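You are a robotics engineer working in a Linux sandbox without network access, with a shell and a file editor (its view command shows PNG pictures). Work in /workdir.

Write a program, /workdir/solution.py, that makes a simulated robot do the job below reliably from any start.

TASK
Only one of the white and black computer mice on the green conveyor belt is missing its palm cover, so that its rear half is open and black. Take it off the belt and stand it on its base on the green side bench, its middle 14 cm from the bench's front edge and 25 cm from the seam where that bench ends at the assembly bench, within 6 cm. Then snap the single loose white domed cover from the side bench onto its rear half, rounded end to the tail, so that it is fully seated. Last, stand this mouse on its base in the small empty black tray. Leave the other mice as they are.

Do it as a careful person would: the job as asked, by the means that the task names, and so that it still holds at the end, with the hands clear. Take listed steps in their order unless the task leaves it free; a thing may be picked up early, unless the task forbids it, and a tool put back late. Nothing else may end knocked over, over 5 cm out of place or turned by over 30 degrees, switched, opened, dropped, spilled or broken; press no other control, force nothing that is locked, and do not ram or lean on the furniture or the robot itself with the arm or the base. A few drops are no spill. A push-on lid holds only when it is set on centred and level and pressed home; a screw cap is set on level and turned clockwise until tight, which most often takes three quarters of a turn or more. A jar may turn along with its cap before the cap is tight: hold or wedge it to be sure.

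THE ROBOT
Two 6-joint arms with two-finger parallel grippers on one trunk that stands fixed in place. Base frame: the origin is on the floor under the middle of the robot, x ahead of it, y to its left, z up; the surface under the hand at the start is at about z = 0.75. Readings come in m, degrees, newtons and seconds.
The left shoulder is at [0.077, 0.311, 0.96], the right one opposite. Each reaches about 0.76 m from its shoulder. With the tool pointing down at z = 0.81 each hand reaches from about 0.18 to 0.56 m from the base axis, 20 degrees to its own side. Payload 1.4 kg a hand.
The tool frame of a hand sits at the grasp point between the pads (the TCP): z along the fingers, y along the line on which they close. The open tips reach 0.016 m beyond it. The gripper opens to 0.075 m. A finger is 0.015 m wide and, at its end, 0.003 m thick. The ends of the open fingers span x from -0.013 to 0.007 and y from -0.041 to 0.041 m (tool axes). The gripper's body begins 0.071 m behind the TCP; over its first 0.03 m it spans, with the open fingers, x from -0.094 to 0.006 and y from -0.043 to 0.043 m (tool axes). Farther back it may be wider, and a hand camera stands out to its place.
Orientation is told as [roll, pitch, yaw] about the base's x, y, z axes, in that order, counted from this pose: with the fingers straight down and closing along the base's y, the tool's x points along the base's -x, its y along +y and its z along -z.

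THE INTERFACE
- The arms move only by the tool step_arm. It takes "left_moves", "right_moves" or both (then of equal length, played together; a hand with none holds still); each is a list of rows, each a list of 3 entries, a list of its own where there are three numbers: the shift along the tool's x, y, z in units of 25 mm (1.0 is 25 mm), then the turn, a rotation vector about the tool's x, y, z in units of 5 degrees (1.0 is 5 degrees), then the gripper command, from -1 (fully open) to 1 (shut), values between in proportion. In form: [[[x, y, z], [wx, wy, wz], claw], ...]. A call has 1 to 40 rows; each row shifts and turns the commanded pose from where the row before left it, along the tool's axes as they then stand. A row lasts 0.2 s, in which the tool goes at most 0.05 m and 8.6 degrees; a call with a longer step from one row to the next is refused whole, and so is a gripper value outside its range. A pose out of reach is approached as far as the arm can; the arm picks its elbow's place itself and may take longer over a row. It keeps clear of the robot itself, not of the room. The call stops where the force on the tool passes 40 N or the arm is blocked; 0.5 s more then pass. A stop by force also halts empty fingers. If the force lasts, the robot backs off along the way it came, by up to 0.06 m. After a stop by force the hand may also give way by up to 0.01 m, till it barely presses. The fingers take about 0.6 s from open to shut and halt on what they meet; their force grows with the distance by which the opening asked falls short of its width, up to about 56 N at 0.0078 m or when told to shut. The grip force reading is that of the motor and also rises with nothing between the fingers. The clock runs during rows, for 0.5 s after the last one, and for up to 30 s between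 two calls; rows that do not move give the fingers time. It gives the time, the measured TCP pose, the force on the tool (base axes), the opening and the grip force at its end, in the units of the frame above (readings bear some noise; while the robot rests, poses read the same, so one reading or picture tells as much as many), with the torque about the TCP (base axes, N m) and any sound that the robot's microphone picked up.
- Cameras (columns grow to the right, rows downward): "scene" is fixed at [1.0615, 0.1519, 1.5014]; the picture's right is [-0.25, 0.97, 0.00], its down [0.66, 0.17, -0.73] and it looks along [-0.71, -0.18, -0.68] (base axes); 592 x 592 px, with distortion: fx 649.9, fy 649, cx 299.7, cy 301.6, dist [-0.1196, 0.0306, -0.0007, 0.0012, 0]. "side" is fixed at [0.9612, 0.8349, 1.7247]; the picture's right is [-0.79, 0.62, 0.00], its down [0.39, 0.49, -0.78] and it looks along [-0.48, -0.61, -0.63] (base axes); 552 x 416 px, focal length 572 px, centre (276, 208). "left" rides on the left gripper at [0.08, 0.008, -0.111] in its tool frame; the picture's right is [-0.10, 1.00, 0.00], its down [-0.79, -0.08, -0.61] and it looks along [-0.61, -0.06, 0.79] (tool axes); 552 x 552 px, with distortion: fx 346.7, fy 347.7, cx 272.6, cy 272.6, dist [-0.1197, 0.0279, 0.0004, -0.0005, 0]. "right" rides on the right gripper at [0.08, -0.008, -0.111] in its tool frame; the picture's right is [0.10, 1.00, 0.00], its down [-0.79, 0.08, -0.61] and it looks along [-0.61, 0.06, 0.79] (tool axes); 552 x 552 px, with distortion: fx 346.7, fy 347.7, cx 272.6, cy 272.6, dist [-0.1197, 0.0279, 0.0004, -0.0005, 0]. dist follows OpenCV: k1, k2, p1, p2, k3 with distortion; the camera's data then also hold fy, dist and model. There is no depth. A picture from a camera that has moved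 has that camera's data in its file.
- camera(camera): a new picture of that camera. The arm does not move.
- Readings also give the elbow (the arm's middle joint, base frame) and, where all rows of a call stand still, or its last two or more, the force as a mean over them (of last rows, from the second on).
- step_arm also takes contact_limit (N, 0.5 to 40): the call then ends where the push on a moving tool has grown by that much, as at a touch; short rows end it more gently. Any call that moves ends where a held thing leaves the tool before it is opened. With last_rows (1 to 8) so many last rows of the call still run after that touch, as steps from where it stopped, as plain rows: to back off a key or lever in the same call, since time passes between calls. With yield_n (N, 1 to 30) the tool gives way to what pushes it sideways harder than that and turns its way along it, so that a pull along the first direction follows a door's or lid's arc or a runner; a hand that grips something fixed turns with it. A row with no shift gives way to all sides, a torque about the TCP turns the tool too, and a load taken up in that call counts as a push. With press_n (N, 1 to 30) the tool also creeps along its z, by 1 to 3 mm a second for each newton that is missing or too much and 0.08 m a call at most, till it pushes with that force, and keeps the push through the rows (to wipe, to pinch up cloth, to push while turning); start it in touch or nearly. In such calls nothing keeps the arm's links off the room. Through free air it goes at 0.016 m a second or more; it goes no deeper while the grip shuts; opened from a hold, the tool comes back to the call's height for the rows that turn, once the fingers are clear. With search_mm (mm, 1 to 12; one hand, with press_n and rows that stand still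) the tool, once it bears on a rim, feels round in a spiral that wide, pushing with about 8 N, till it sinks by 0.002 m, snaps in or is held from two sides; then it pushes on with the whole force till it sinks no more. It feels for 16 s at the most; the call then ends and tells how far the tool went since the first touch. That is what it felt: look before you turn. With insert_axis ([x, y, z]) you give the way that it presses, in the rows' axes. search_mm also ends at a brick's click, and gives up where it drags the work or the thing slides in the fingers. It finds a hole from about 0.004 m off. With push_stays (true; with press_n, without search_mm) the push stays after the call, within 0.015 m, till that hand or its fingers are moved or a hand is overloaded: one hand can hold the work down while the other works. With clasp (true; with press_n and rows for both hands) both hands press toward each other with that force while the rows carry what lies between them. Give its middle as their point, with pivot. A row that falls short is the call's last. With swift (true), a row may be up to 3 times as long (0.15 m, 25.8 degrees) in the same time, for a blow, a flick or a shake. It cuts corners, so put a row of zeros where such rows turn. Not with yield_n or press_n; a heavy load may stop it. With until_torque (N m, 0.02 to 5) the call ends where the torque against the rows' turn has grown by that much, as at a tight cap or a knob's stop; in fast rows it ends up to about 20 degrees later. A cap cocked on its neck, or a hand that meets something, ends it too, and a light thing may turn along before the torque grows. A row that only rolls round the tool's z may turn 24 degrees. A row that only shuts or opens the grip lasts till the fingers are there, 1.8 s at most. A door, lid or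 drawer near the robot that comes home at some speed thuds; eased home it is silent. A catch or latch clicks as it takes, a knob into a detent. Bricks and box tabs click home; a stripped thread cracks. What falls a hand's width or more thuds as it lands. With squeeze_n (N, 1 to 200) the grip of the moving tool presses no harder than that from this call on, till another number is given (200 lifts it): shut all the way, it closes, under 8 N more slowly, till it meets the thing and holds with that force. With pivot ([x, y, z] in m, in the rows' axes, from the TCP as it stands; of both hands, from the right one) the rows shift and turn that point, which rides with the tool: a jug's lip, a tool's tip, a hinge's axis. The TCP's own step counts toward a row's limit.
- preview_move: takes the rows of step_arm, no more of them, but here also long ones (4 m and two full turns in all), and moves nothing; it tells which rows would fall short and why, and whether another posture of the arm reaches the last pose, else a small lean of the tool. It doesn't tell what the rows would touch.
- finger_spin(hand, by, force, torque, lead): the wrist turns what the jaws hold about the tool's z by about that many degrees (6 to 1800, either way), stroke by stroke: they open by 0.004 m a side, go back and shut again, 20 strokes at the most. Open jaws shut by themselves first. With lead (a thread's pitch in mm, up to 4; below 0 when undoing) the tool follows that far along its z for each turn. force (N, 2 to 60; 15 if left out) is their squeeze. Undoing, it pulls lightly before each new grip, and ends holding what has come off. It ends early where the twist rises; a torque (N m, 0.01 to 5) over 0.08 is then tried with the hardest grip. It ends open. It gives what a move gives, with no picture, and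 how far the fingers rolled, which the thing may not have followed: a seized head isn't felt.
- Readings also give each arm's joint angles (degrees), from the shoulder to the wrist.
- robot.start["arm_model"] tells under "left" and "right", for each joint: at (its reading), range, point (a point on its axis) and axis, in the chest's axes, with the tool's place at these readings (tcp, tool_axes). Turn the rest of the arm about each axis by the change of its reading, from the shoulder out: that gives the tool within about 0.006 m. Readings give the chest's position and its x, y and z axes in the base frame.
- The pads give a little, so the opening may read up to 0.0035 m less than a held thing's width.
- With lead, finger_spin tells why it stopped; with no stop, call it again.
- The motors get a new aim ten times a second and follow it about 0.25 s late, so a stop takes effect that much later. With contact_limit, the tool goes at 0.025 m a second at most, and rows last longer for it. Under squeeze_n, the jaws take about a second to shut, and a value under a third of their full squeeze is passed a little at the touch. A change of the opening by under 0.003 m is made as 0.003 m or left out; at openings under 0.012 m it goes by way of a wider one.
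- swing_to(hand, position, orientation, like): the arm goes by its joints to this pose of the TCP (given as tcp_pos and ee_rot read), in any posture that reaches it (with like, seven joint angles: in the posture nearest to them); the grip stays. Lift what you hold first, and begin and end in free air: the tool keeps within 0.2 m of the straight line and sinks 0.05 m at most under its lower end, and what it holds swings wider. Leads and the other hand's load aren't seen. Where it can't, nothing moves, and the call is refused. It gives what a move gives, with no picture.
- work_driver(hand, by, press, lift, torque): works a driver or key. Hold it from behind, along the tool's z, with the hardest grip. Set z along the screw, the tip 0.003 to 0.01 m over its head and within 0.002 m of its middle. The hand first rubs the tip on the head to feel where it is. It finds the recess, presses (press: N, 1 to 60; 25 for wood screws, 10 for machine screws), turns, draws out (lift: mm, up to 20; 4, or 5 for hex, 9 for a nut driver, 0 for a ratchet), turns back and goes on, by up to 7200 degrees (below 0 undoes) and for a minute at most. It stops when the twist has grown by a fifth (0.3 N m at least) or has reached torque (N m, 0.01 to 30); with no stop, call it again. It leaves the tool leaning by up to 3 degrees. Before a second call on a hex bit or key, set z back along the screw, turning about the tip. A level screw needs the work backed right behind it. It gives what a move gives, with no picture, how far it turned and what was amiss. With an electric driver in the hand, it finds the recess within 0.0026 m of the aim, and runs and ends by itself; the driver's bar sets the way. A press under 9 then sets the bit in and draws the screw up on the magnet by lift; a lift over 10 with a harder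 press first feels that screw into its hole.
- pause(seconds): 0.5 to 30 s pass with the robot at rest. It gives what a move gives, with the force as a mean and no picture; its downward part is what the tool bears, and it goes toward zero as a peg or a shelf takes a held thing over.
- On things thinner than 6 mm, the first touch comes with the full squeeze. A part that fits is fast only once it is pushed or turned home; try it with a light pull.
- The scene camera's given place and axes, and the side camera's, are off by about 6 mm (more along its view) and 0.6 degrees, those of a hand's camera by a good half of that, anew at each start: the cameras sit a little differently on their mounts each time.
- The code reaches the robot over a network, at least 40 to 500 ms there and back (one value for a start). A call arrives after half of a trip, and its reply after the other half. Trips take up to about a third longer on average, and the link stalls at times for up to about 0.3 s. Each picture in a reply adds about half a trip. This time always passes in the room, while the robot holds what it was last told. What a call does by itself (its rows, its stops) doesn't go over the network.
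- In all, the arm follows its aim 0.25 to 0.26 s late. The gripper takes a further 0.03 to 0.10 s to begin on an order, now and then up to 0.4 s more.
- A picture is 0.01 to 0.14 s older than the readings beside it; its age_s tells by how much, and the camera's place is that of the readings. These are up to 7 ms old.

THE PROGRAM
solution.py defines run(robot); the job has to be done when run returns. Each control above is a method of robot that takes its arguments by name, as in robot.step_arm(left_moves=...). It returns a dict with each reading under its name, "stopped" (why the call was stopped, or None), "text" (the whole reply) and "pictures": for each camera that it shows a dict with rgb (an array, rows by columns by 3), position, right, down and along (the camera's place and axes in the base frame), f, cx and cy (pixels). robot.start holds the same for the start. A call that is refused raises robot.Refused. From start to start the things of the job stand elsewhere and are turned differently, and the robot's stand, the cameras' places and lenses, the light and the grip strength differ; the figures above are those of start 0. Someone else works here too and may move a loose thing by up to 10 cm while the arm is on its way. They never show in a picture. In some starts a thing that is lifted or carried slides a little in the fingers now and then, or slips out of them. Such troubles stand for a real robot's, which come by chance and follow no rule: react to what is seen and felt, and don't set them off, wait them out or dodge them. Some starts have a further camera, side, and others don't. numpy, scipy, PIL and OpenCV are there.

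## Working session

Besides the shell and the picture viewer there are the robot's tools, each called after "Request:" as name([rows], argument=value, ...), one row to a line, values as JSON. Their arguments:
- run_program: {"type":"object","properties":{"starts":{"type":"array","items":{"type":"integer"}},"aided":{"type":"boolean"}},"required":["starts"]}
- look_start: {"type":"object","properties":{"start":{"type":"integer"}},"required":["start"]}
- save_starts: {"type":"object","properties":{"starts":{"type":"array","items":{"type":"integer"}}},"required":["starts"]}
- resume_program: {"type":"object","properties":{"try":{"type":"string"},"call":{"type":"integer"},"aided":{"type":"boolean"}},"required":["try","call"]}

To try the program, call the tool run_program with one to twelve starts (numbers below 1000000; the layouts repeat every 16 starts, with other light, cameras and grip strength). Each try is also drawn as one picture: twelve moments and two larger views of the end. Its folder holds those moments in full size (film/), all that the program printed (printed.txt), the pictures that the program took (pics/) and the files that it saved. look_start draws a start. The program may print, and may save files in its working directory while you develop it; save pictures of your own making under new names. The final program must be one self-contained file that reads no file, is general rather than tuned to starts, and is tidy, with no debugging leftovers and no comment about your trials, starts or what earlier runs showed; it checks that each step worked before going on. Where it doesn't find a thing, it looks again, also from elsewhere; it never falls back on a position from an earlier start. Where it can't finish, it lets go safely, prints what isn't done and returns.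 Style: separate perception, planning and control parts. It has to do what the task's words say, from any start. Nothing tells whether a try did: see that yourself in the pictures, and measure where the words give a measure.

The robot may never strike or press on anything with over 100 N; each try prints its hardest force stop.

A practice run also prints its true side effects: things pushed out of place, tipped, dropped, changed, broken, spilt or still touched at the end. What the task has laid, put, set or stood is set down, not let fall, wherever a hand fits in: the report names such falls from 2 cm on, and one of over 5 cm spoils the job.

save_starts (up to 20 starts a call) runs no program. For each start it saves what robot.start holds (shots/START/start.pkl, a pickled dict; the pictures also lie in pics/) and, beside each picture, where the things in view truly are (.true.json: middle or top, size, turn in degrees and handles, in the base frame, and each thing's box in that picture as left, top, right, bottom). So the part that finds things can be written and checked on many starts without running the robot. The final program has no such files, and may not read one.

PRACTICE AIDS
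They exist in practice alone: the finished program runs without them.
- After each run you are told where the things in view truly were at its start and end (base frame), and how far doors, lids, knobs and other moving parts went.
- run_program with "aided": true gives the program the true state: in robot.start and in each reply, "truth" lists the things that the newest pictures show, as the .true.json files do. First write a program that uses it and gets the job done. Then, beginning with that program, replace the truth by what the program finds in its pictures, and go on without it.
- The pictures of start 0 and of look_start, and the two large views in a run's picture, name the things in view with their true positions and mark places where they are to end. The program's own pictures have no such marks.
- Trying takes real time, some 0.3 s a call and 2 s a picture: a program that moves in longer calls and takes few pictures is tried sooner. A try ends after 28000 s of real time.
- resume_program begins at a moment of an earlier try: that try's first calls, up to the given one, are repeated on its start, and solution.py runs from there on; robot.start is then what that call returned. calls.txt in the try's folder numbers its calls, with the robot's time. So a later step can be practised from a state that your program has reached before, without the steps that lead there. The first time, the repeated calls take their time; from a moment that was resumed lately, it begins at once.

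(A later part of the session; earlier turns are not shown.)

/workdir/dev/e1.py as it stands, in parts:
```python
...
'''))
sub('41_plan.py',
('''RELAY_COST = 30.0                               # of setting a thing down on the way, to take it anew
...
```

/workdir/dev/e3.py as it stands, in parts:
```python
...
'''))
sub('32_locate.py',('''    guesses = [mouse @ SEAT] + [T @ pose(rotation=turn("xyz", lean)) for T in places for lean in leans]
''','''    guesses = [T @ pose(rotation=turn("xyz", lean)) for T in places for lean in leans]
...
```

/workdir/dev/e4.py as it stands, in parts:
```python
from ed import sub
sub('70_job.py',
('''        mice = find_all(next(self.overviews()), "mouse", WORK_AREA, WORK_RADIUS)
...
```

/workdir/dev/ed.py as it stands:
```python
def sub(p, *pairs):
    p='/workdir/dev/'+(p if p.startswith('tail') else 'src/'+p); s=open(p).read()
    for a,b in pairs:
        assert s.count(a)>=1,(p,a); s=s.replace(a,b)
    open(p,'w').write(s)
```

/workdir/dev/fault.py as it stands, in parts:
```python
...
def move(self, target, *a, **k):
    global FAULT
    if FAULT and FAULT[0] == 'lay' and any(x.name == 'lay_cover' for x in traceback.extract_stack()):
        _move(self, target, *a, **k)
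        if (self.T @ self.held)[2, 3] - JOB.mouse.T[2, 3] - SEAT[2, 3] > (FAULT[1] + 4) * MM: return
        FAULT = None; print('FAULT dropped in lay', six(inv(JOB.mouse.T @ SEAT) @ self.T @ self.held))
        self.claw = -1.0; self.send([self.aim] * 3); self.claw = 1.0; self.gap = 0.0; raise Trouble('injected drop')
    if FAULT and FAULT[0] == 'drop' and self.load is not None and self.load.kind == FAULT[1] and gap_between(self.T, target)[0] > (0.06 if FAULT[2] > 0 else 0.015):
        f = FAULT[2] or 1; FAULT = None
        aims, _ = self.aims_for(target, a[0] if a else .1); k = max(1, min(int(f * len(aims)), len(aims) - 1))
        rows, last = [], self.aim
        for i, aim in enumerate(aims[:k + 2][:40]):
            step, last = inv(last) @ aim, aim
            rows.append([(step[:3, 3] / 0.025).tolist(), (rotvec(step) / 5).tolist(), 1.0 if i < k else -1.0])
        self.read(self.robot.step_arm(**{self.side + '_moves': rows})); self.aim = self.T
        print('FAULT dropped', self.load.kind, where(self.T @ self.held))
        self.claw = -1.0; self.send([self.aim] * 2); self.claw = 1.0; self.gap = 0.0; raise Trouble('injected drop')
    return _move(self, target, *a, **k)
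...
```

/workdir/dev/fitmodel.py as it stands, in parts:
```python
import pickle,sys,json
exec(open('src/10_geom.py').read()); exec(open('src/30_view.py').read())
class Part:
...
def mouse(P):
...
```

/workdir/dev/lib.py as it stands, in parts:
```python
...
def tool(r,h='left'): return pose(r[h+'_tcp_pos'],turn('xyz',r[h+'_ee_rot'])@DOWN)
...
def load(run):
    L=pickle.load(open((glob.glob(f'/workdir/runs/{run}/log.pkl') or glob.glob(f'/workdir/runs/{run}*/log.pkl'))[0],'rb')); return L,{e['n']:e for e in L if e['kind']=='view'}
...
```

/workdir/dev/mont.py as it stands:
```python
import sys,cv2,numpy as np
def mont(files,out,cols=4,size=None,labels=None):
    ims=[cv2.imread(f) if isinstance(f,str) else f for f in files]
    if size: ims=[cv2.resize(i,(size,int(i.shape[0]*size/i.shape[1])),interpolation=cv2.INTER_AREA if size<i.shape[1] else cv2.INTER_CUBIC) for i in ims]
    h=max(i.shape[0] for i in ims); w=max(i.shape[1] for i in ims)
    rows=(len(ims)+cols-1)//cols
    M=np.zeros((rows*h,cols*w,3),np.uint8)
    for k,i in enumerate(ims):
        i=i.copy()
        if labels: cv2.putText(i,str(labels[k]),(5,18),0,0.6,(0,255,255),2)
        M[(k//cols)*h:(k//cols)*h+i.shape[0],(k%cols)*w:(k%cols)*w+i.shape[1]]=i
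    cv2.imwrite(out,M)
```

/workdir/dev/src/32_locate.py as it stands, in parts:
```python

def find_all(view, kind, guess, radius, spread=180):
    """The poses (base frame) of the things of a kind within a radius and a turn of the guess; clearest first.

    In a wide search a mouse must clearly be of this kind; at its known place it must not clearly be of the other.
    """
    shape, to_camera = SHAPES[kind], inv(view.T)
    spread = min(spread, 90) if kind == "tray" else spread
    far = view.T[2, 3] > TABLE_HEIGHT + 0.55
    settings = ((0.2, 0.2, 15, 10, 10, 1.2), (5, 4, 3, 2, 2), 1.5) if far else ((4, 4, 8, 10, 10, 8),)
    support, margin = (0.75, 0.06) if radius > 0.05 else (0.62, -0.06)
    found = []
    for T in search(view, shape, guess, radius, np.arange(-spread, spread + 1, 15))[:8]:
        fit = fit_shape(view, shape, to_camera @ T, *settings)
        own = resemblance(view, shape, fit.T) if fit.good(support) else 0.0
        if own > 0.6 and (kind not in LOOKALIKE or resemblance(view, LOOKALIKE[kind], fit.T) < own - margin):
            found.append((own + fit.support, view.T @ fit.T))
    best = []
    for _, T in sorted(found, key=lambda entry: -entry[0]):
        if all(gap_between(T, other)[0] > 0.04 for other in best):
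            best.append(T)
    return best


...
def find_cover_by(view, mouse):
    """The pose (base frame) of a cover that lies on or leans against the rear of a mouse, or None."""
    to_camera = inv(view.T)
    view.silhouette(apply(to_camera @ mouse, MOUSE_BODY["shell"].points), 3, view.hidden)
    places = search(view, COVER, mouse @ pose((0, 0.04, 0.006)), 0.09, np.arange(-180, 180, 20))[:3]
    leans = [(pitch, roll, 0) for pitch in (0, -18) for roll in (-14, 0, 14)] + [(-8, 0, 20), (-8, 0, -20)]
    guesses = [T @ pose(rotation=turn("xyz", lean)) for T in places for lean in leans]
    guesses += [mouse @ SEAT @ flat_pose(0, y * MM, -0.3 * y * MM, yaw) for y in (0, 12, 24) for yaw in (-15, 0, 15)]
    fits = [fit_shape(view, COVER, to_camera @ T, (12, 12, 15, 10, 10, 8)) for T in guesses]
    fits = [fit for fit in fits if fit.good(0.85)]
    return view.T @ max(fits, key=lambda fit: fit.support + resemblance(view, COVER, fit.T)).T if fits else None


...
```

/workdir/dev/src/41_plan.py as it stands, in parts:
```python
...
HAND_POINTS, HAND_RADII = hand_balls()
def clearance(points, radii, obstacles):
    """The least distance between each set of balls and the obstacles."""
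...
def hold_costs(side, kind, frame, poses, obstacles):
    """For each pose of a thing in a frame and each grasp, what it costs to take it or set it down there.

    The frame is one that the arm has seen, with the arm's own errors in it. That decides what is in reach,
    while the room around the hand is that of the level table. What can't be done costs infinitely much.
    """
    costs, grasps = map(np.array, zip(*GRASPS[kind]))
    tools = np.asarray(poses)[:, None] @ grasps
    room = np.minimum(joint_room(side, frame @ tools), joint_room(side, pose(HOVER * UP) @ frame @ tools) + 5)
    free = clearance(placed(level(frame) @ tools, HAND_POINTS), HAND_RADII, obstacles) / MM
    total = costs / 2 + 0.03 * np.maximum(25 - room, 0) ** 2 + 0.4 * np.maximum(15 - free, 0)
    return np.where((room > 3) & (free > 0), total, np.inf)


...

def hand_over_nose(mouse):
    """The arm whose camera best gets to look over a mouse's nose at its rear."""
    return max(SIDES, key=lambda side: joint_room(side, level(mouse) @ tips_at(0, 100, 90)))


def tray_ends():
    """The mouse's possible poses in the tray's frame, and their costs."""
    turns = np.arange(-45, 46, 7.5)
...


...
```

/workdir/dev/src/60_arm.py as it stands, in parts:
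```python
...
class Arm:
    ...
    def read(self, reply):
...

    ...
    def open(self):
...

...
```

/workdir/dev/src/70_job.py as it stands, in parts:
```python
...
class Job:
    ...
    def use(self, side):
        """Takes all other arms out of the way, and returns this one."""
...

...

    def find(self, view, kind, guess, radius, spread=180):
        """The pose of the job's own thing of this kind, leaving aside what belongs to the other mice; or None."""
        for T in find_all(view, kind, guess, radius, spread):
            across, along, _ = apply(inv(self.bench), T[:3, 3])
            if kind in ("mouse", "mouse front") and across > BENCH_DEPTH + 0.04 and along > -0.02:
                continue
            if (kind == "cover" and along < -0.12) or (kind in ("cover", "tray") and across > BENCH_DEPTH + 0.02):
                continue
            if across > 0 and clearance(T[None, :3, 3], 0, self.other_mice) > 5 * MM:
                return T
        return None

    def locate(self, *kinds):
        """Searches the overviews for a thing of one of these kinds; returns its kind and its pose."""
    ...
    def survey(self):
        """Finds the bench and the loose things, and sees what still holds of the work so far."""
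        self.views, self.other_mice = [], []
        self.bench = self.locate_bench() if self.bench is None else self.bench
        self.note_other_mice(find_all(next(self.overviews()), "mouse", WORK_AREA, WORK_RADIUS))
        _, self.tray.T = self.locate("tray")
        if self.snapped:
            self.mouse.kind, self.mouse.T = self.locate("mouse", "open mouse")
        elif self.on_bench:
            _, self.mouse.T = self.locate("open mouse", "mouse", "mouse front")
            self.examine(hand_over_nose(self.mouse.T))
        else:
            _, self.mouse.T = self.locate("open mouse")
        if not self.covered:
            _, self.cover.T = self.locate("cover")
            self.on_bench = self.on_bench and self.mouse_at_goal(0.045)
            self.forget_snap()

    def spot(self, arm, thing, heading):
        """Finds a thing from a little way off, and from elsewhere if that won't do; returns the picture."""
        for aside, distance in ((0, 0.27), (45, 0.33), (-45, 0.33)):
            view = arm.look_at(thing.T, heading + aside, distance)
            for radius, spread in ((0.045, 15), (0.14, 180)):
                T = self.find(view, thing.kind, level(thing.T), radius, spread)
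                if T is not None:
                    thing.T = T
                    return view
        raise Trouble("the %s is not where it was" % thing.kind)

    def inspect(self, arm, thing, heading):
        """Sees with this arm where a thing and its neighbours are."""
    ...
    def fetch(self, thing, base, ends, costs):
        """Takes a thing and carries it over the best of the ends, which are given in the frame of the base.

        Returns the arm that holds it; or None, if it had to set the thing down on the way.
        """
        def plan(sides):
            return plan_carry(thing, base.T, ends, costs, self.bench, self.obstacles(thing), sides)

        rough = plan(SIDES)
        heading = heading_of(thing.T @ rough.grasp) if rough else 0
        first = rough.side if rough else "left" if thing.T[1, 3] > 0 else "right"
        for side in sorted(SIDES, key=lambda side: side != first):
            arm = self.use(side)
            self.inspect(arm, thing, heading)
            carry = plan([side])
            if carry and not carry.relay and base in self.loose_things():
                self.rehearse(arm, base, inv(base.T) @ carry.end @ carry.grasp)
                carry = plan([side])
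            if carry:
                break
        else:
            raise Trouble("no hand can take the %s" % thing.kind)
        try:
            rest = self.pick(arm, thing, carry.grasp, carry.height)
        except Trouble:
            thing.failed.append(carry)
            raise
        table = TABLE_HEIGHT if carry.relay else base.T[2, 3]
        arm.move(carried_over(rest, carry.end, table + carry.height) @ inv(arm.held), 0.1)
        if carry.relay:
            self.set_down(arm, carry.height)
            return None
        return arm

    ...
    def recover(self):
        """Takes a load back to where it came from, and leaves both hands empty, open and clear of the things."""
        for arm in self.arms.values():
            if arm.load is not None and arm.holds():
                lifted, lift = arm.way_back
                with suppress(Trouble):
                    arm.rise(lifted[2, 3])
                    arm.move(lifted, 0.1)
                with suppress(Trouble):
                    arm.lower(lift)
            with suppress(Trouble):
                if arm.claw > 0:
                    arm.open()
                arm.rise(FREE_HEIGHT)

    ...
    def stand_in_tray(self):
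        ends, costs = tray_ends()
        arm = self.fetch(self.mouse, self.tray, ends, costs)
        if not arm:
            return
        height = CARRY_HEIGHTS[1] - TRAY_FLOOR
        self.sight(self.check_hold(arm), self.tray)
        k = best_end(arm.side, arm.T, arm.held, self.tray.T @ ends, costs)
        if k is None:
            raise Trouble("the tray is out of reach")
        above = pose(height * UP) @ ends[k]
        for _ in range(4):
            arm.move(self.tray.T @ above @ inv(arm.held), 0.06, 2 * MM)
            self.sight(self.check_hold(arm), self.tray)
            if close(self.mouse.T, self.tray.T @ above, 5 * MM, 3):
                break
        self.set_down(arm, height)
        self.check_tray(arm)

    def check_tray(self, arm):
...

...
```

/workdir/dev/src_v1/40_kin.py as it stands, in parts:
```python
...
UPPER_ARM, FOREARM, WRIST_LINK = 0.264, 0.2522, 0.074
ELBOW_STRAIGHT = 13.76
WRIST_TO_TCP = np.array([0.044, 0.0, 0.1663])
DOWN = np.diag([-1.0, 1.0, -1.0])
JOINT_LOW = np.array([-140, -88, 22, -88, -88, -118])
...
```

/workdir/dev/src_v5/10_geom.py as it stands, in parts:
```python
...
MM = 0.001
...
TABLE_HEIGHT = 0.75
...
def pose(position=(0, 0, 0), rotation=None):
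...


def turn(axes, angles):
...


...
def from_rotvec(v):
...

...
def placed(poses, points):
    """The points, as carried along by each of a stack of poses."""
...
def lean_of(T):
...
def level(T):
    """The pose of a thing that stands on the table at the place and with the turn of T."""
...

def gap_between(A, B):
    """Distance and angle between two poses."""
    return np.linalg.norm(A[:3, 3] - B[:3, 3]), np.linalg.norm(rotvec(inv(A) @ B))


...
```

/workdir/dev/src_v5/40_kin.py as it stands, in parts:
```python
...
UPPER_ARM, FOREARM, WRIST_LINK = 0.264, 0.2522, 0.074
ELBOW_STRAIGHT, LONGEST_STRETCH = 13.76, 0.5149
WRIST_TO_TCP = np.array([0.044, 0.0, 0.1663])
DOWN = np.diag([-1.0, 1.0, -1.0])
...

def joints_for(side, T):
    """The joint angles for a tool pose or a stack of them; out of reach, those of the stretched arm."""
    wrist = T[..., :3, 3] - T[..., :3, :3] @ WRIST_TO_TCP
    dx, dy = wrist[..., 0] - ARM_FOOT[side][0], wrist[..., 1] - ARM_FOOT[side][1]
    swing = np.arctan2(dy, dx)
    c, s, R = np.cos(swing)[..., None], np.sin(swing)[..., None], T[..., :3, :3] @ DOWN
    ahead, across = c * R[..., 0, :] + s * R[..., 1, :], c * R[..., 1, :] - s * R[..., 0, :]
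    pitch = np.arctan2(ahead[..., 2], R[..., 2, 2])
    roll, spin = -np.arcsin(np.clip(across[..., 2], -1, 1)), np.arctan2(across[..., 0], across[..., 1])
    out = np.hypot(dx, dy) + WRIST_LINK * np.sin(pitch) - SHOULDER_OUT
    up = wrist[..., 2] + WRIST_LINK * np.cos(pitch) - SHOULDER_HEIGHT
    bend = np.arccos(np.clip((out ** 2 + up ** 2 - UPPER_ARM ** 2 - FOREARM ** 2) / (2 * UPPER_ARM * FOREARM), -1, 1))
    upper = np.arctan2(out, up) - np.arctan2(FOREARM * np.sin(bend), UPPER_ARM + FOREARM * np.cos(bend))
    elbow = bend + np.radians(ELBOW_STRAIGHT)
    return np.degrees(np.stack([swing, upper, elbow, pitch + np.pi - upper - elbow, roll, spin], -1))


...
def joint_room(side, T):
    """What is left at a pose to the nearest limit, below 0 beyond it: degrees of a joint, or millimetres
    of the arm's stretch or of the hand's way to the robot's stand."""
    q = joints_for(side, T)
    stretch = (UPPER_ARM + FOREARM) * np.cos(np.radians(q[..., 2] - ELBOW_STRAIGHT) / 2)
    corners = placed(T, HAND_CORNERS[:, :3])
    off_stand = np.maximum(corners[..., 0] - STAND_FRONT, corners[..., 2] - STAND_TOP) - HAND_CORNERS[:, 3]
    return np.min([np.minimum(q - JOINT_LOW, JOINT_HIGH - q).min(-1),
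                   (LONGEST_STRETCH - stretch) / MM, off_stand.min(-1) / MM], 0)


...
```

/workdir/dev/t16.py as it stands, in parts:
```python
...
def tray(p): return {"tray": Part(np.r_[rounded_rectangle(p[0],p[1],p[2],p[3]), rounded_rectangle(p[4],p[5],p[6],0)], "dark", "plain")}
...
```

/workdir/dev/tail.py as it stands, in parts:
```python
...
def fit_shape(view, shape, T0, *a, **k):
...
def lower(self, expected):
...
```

View /workdir/dev/m1.png

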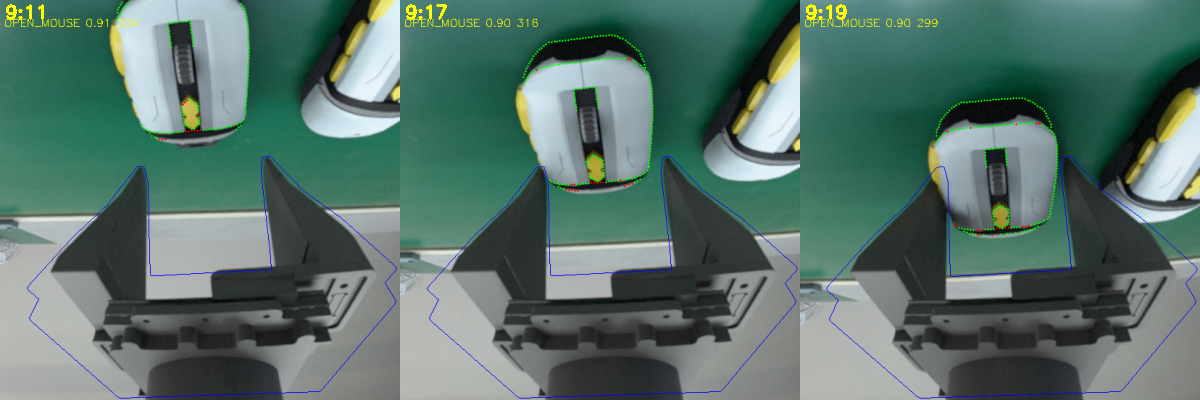

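```bash
cd /workdir/dev; export OMP_NUM_THREADS=1 OPENBLAS_NUM_THREADS=1; cat > t35.py <<'EOF'
from lib import *
L,V=load(sys.argv[1]); a,b=map(int,sys.argv[2].split('-')); h=sys.argv[3] if len(sys.argv)>3 else 'left'
aim=None
for e in L:
    if e['kind']=='call' and h+'_moves' in e['kw']:
        r=e['reply']; T=tool(r,h)
        if aim is None:
            aim=tool(pickle.load(open('/workdir/shots/%s/start.pkl'%sys.argv[1].split('start')[1],'rb')),h)
        for s,w,_ in e['kw'][h+'_moves']: aim=aim@pose(np.array(s)*.025,from_rotvec(np.array(w)*5))
        if a<=e['n']<=b:
            print(e['n'],'aim',(aim[:3,3]/MM).round(),joints_for(h,aim).round(1),'%.0f'%joint_room(h,aim),'| got',(T[:3,3]/MM).round(),joints_for(h,T).round(1)[1:4],'read',np.array(r[h+'_joint angles'])[[1,3,4]],[l[:90] for l in r['text'].split('\n') if 'reach' in l or 'short' in l])
        if r['stopped'] or 'out of reach' in r['text']: aim=T
EOF
python t35.py 028_start9 7-18
```

```text
7 aim [646. 248. 828.] [-6.2 69.7 31.6 52.3  7.4 13.4] 5 | got [648. 248. 836.] [70.  29.3 53.9] read [69.9 29.4 53.8] []
8 aim [647. 249. 818.] [-6.1 68.  37.5 47.2  7.4 13.2] 10 | got [645. 249. 821.] [67.5 37.7 47.8] read [67.6 37.5 48. ] []
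9 aim [647. 247. 807.] [-6.2 69.6 36.6 47.   7.1 13.4] 9 | got [648. 248. 816.] [68.4 37.2 46.8] read [68.3 37.3 46.8] []
10 aim [645. 248. 806.] [-6.1 69.7 36.6 47.5  7.1 13.1] 9 | got [647. 248. 814.] [68.4 37.7 46.6] read [68.3 38.  46.5] []
12 aim [642. 245. 793.] [-6.4 78.3 21.4 57.4  7.3 13.5] -1 | got [632. 248. 776.] [78.8 23.9 56.8] read [79.  23.6 57. ] []
13 aim [647. 246. 810.] [-6.2 76.7 21.2 57.4  6.7 13.5] -1 | got [649. 245. 814.] [75.6 22.9 56. ] read [75.6 22.9 56. ] []
14 aim [642. 247. 795.] [-6.3 78.3 20.9 57.7  7.4 12.9] -1 | got [640. 247. 793.] [78.6 20.9 58. ] read [78.2 21.7 57.5] []
15 aim [646. 247. 807.] [-6.1 76.7 21.8 57.1  6.7 13.5] -0 | got [647. 246. 809.] [74.7 25.6 54.6] read [75. 25. 55.] []
16 aim [642. 246. 795.] [-6.4 78.3 20.9 57.7  7.4 13.3] -1 | got [636. 246. 782.] [81.  18.2 59.8] read [80.6 18.9 59.3] []
18 aim [618. 252. 760.] [-6.1 81.4 21.8 60.4  7.4 13.2] -0 | got [620. 248. 765.] [81.4 20.6 61. ] read [81.1 21.3 60.6] []
```

```bash
cd /workdir/dev; export OMP_NUM_THREADS=1 OPENBLAS_NUM_THREADS=1; cat > e5.py <<'EOF'
from ed import sub
sub('40_kin.py',
('''ELBOW_STRAIGHT, LONGEST_STRETCH = 13.76, 0.5149
''','''ELBOW_STRAIGHT = 13.76
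LONGEST_STRETCH, STEADY_STRETCH = 0.5149, 0.5115    # from shoulder to wrist; a straighter arm can't be steered finely
'''),
('''def joints_for(side, T):
    """The joint angles for a tool pose or a stack of them; out of reach, those of the stretched arm."""
''','''def solve_arm(side, T):
    """The joint angles for a tool pose or a stack of them, and the stretch that it takes.

    If that is too long, the angles are those of an arm that points the right way and falls short.
    """
'''),
('''    bend = np.arccos(np.clip((out ** 2 + up ** 2 - UPPER_ARM ** 2 - FOREARM ** 2) / (2 * UPPER_ARM * FOREARM), -1, 1))
''','''    stretch = np.hypot(out, up)
    span = np.clip(stretch, 0.05, STEADY_STRETCH)
    bend = np.arccos((span ** 2 - UPPER_ARM ** 2 - FOREARM ** 2) / (2 * UPPER_ARM * FOREARM))
'''),
('''    return np.degrees(np.stack([swing, upper, elbow, pitch + np.pi - upper - elbow, roll, spin], -1))
''','''    return np.degrees(np.stack([swing, upper, elbow, pitch + np.pi - upper - elbow, roll, spin], -1)), stretch


def joints_for(side, T):
    return solve_arm(side, T)[0]
'''),
('''    q = joints_for(side, T)
    stretch = (UPPER_ARM + FOREARM) * np.cos(np.radians(q[..., 2] - ELBOW_STRAIGHT) / 2)
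''','''    q, stretch = solve_arm(side, T)
'''))
EOF
python e5.py; python t8.py | cut -c1-130 | head -16; python show.py 028_start5:154,157,161,164,168,174 size=400
```

```text
0 l y23 h-89 t16 h154->150 z22 | r y24 h89 t0 h0->150 z50 | r y20 h89 t0 h150->110 z36 1.6
1 l y20 h89 t8 h-63->-37 z22 | l y24 h89 t8 h0->-37 z50 | r y20 h89 t0 h-37->-72 z36 1.5
2 l y20 h-89 t24 h-150->-135 z22 | l y24 h89 t0 h0->-135 z50 | r y28 h-89 t8 h-135->-95 z36 1.5
3 l y29 h89 t32 h-60->-45 z22 | l y24 h89 t0 h0->-45 z50 | r y20 h89 t0 h-45->41 z36 1.6
4 l y25 h89 t24 h16->-45 z22 | l y24 h89 t0 h0->-45 z50 | r y20 h89 t0 h-45->45 z36 1.8
5 l y-38 h89 t32 h-65->-82 z22 | l y24 h89 t0 h0->-82 z50 | r y35 h-89 t0 h-82->-93 z36 2.3
6 l y20 h-89 t36 h167->-127 z22 | l y24 h89 t0 h0->-127 z50 | r y23 h-89 t16 h-127->-174 z36 2.3
7 l y20 h-89 t24 h-171->150 z22 | r y24 h89 t0 h0->150 z50 | r y35 h-89 t0 h150->144 z36 2.0
8 l y-36 h89 t36 h-26->-90 z22 | l y24 h89 t0 h0->-90 z50 | r y35 h-89 t0 h-90->-93 z36 2.1
9 l y29 h89 t32 h8->7 z22 | l y24 h89 t0 h0->7 z50 | r y25 h89 t24 h7->64 z36 1.8
10 l y-38 h89 t32 h-3->30 z22 | l y24 h89 t0 h0->30 z50 | l y28 h89 t30 h30->-62 z36 1.7
11 l y25 h89 t24 h-9->-45 z22 | l y24 h89 t0 h0->-45 z50 | r y20 h89 t0 h-45->-46 z36 1.4
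12 l y27 h89 t28 h0->59 z22 | l y24 h89 t8 h0->59 z50 | l y28 h-89 t8 h59->73 z36 1.5
13 l y-38 h89 t32 h-35->-82 z22 | l y24 h89 t0 h0->-82 z50 | r y35 h-89 t0 h-82->-172 z36 2.1
14 l y-35 h89 t40 h-29->-90 z22 | l y24 h89 t0 h0->-90 z50 | r y35 h-89 t0 h-90->-162 z36 1.5
15 l y34 h89 t40 h-40->-82 z22 | l y24 h89 t0 h0->-82 z50 | r y28 h-89 t8 h-82->-142 z36 1.5
```

View /workdir/dev/m1.png

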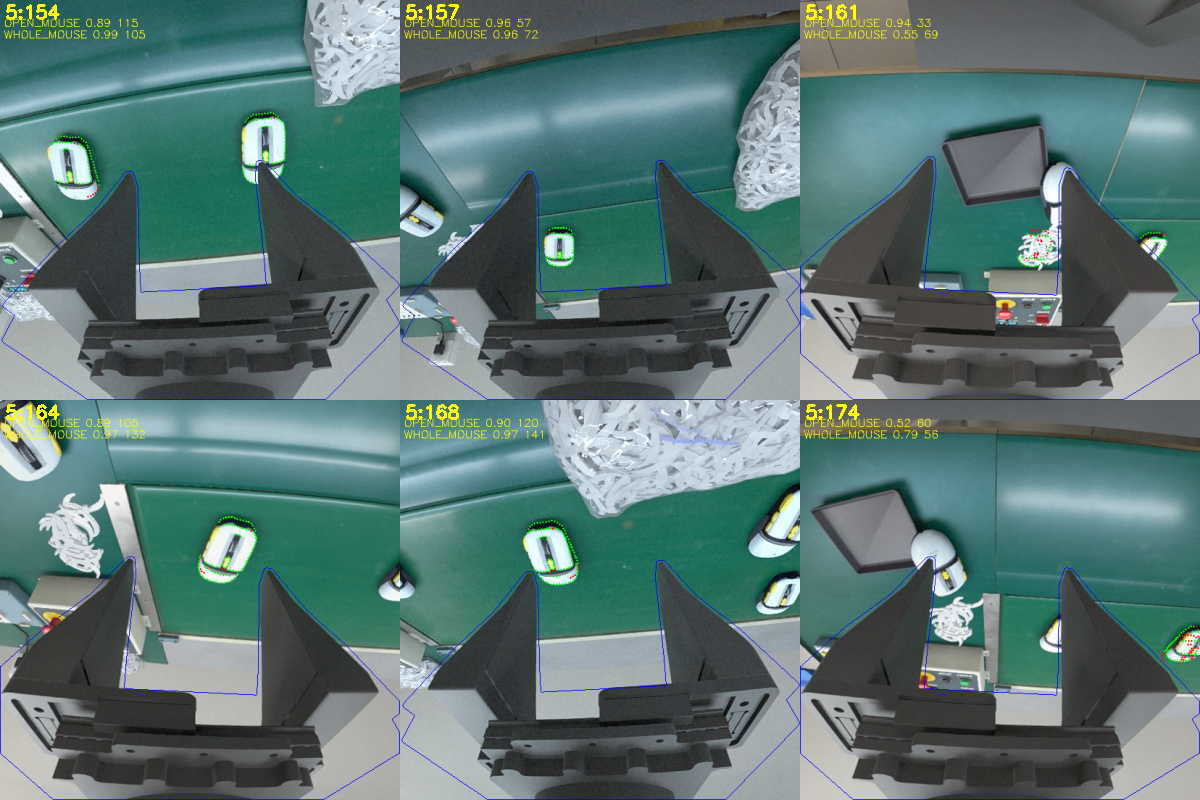

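```bash
cd /workdir/dev; export OMP_NUM_THREADS=1 OPENBLAS_NUM_THREADS=1; cat > e6.py <<'EOF'
from ed import sub
sub('10_geom.py',
('''def gap_between(A, B):''','''def propped(T):
    """Whether a thing leans more than the arm's errors can explain."""
    return lean_of(T) > 15


def leaned(T, leans):
    return [T @ pose(rotation=turn("xyz", lean)) for lean in leans]


def gap_between(A, B):'''))
sub('32_locate.py',
('''def find_all(view, kind, guess, radius, spread=180):''','''UPRIGHT = [(0, 0, 0)]
LEANING = [(pitch, roll, 0) for pitch in (-12, 0, 12) for roll in (-32, -16, 0, 16, 32)]


def find_all(view, kind, guess, radius, spread=180, leans=UPRIGHT):'''),
('''        fit = fit_shape(view, shape, to_camera @ T, *settings)
''','''        fits = [fit_shape(view, shape, start, *settings) for start in leaned(to_camera @ T, leans)]
        fit = max(fits, key=lambda fit: fit.support)
'''),
('''[T @ pose(rotation=turn("xyz", lean)) for T in places for lean in leans]''','''[guess for T in places for guess in leaned(T, leans)]'''))
sub('41_plan.py',
('''    free = clearance(placed(level(frame) @ tools, HAND_POINTS), HAND_RADII, obstacles) / MM
''','''    hand = placed((frame if propped(frame) else level(frame)) @ tools, HAND_POINTS)
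    free = clearance(hand, HAND_RADII, obstacles) / MM
'''))
sub('70_job.py',
('''    def find(self, view, kind, guess, radius, spread=180):''','''    def find(self, view, kind, *where):'''),
('''        for T in find_all(view, kind, guess, radius, spread):''','''        for T in find_all(view, kind, *where):'''),
('''            for radius, spread in ((0.045, 15), (0.14, 180)):
                T = self.find(view, thing.kind, level(thing.T), radius, spread)
''','''            for scope in ((0.045, 15, UPRIGHT), (0.14, 180, UPRIGHT), (0.14, 180, LEANING)):
                T = self.find(view, thing.kind, level(thing.T), *scope)
'''),
('''            self.mouse.kind, self.mouse.T = self.locate("mouse", "open mouse")
''','''            with suppress(Trouble):     # on the tray's rim it only shows from close by, where it was last held
                self.mouse.kind, self.mouse.T = self.locate("mouse", "open mouse")
'''),
('''        table = TABLE_HEIGHT if carry.relay else base.T[2, 3]
''','''        rest = level(rest) if propped(rest) else rest
        table = TABLE_HEIGHT if carry.relay else base.T[2, 3]
'''),
('''                    arm.lower(lift)
            with suppress(Trouble):
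''','''                    arm.lower(lift)
            if arm.load is not None:
                arm.load.T = arm.T @ arm.held
            with suppress(Trouble):
'''),
('''        ends, costs = tray_ends()
        arm = self.fetch(self.mouse, self.tray, ends, costs)
        if not arm:
            return
''','''        if gap_between(self.mouse.T, self.tray.T)[0] < 0.05:
            arm = self.use(nearer_side(self.tray.T))
            self.inspect(arm, self.mouse, 0)
            self.check_tray(arm)
        ends, costs = tray_ends()
        arm = None if self.in_tray else self.fetch(self.mouse, self.tray, ends, costs)
        if not arm:
            return
'''),
('''rough.side if rough else "left" if thing.T[1, 3] > 0 else "right"''','''rough.side if rough else nearer_side(thing.T)'''))
sub('41_plan.py',('''def hand_over_nose(mouse):''','''def nearer_side(T):
    return "left" if T[1, 3] > 0 else "right"


def hand_over_nose(mouse):'''))
s=open('fault.py').read()
s=s.replace("k = max(1, min(int(f * len(aims)), len(aims) - 1))","k = max(1, min(int(f * len(aims)), len(aims) - 1))\n        if f > 1: k = int(np.argmin([abs(np.linalg.norm((x @ self.held - JOB.tray.T)[:2, 3]) / MM - f) for x in aims])) + 1")
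open('fault.py','w').write(s)
EOF
python e6.py; cat > faults.py <<'EOF'
FAULTS = {5: ('drop', 'mouse', .75), 9: ('drop', 'mouse', 100), 2: ('drop', 'mouse', 60), 8: ('drop', 'mouse', 80), 10: ('drop', 'mouse', 45), 11: ('drop', 'mouse', 120), 13: ('drop', 'mouse', 70), 6: ('drop', 'mouse', 25)}
EOF
./build.sh tail.py fault.py faults.py
```

```text
1688 ../solution.py
```

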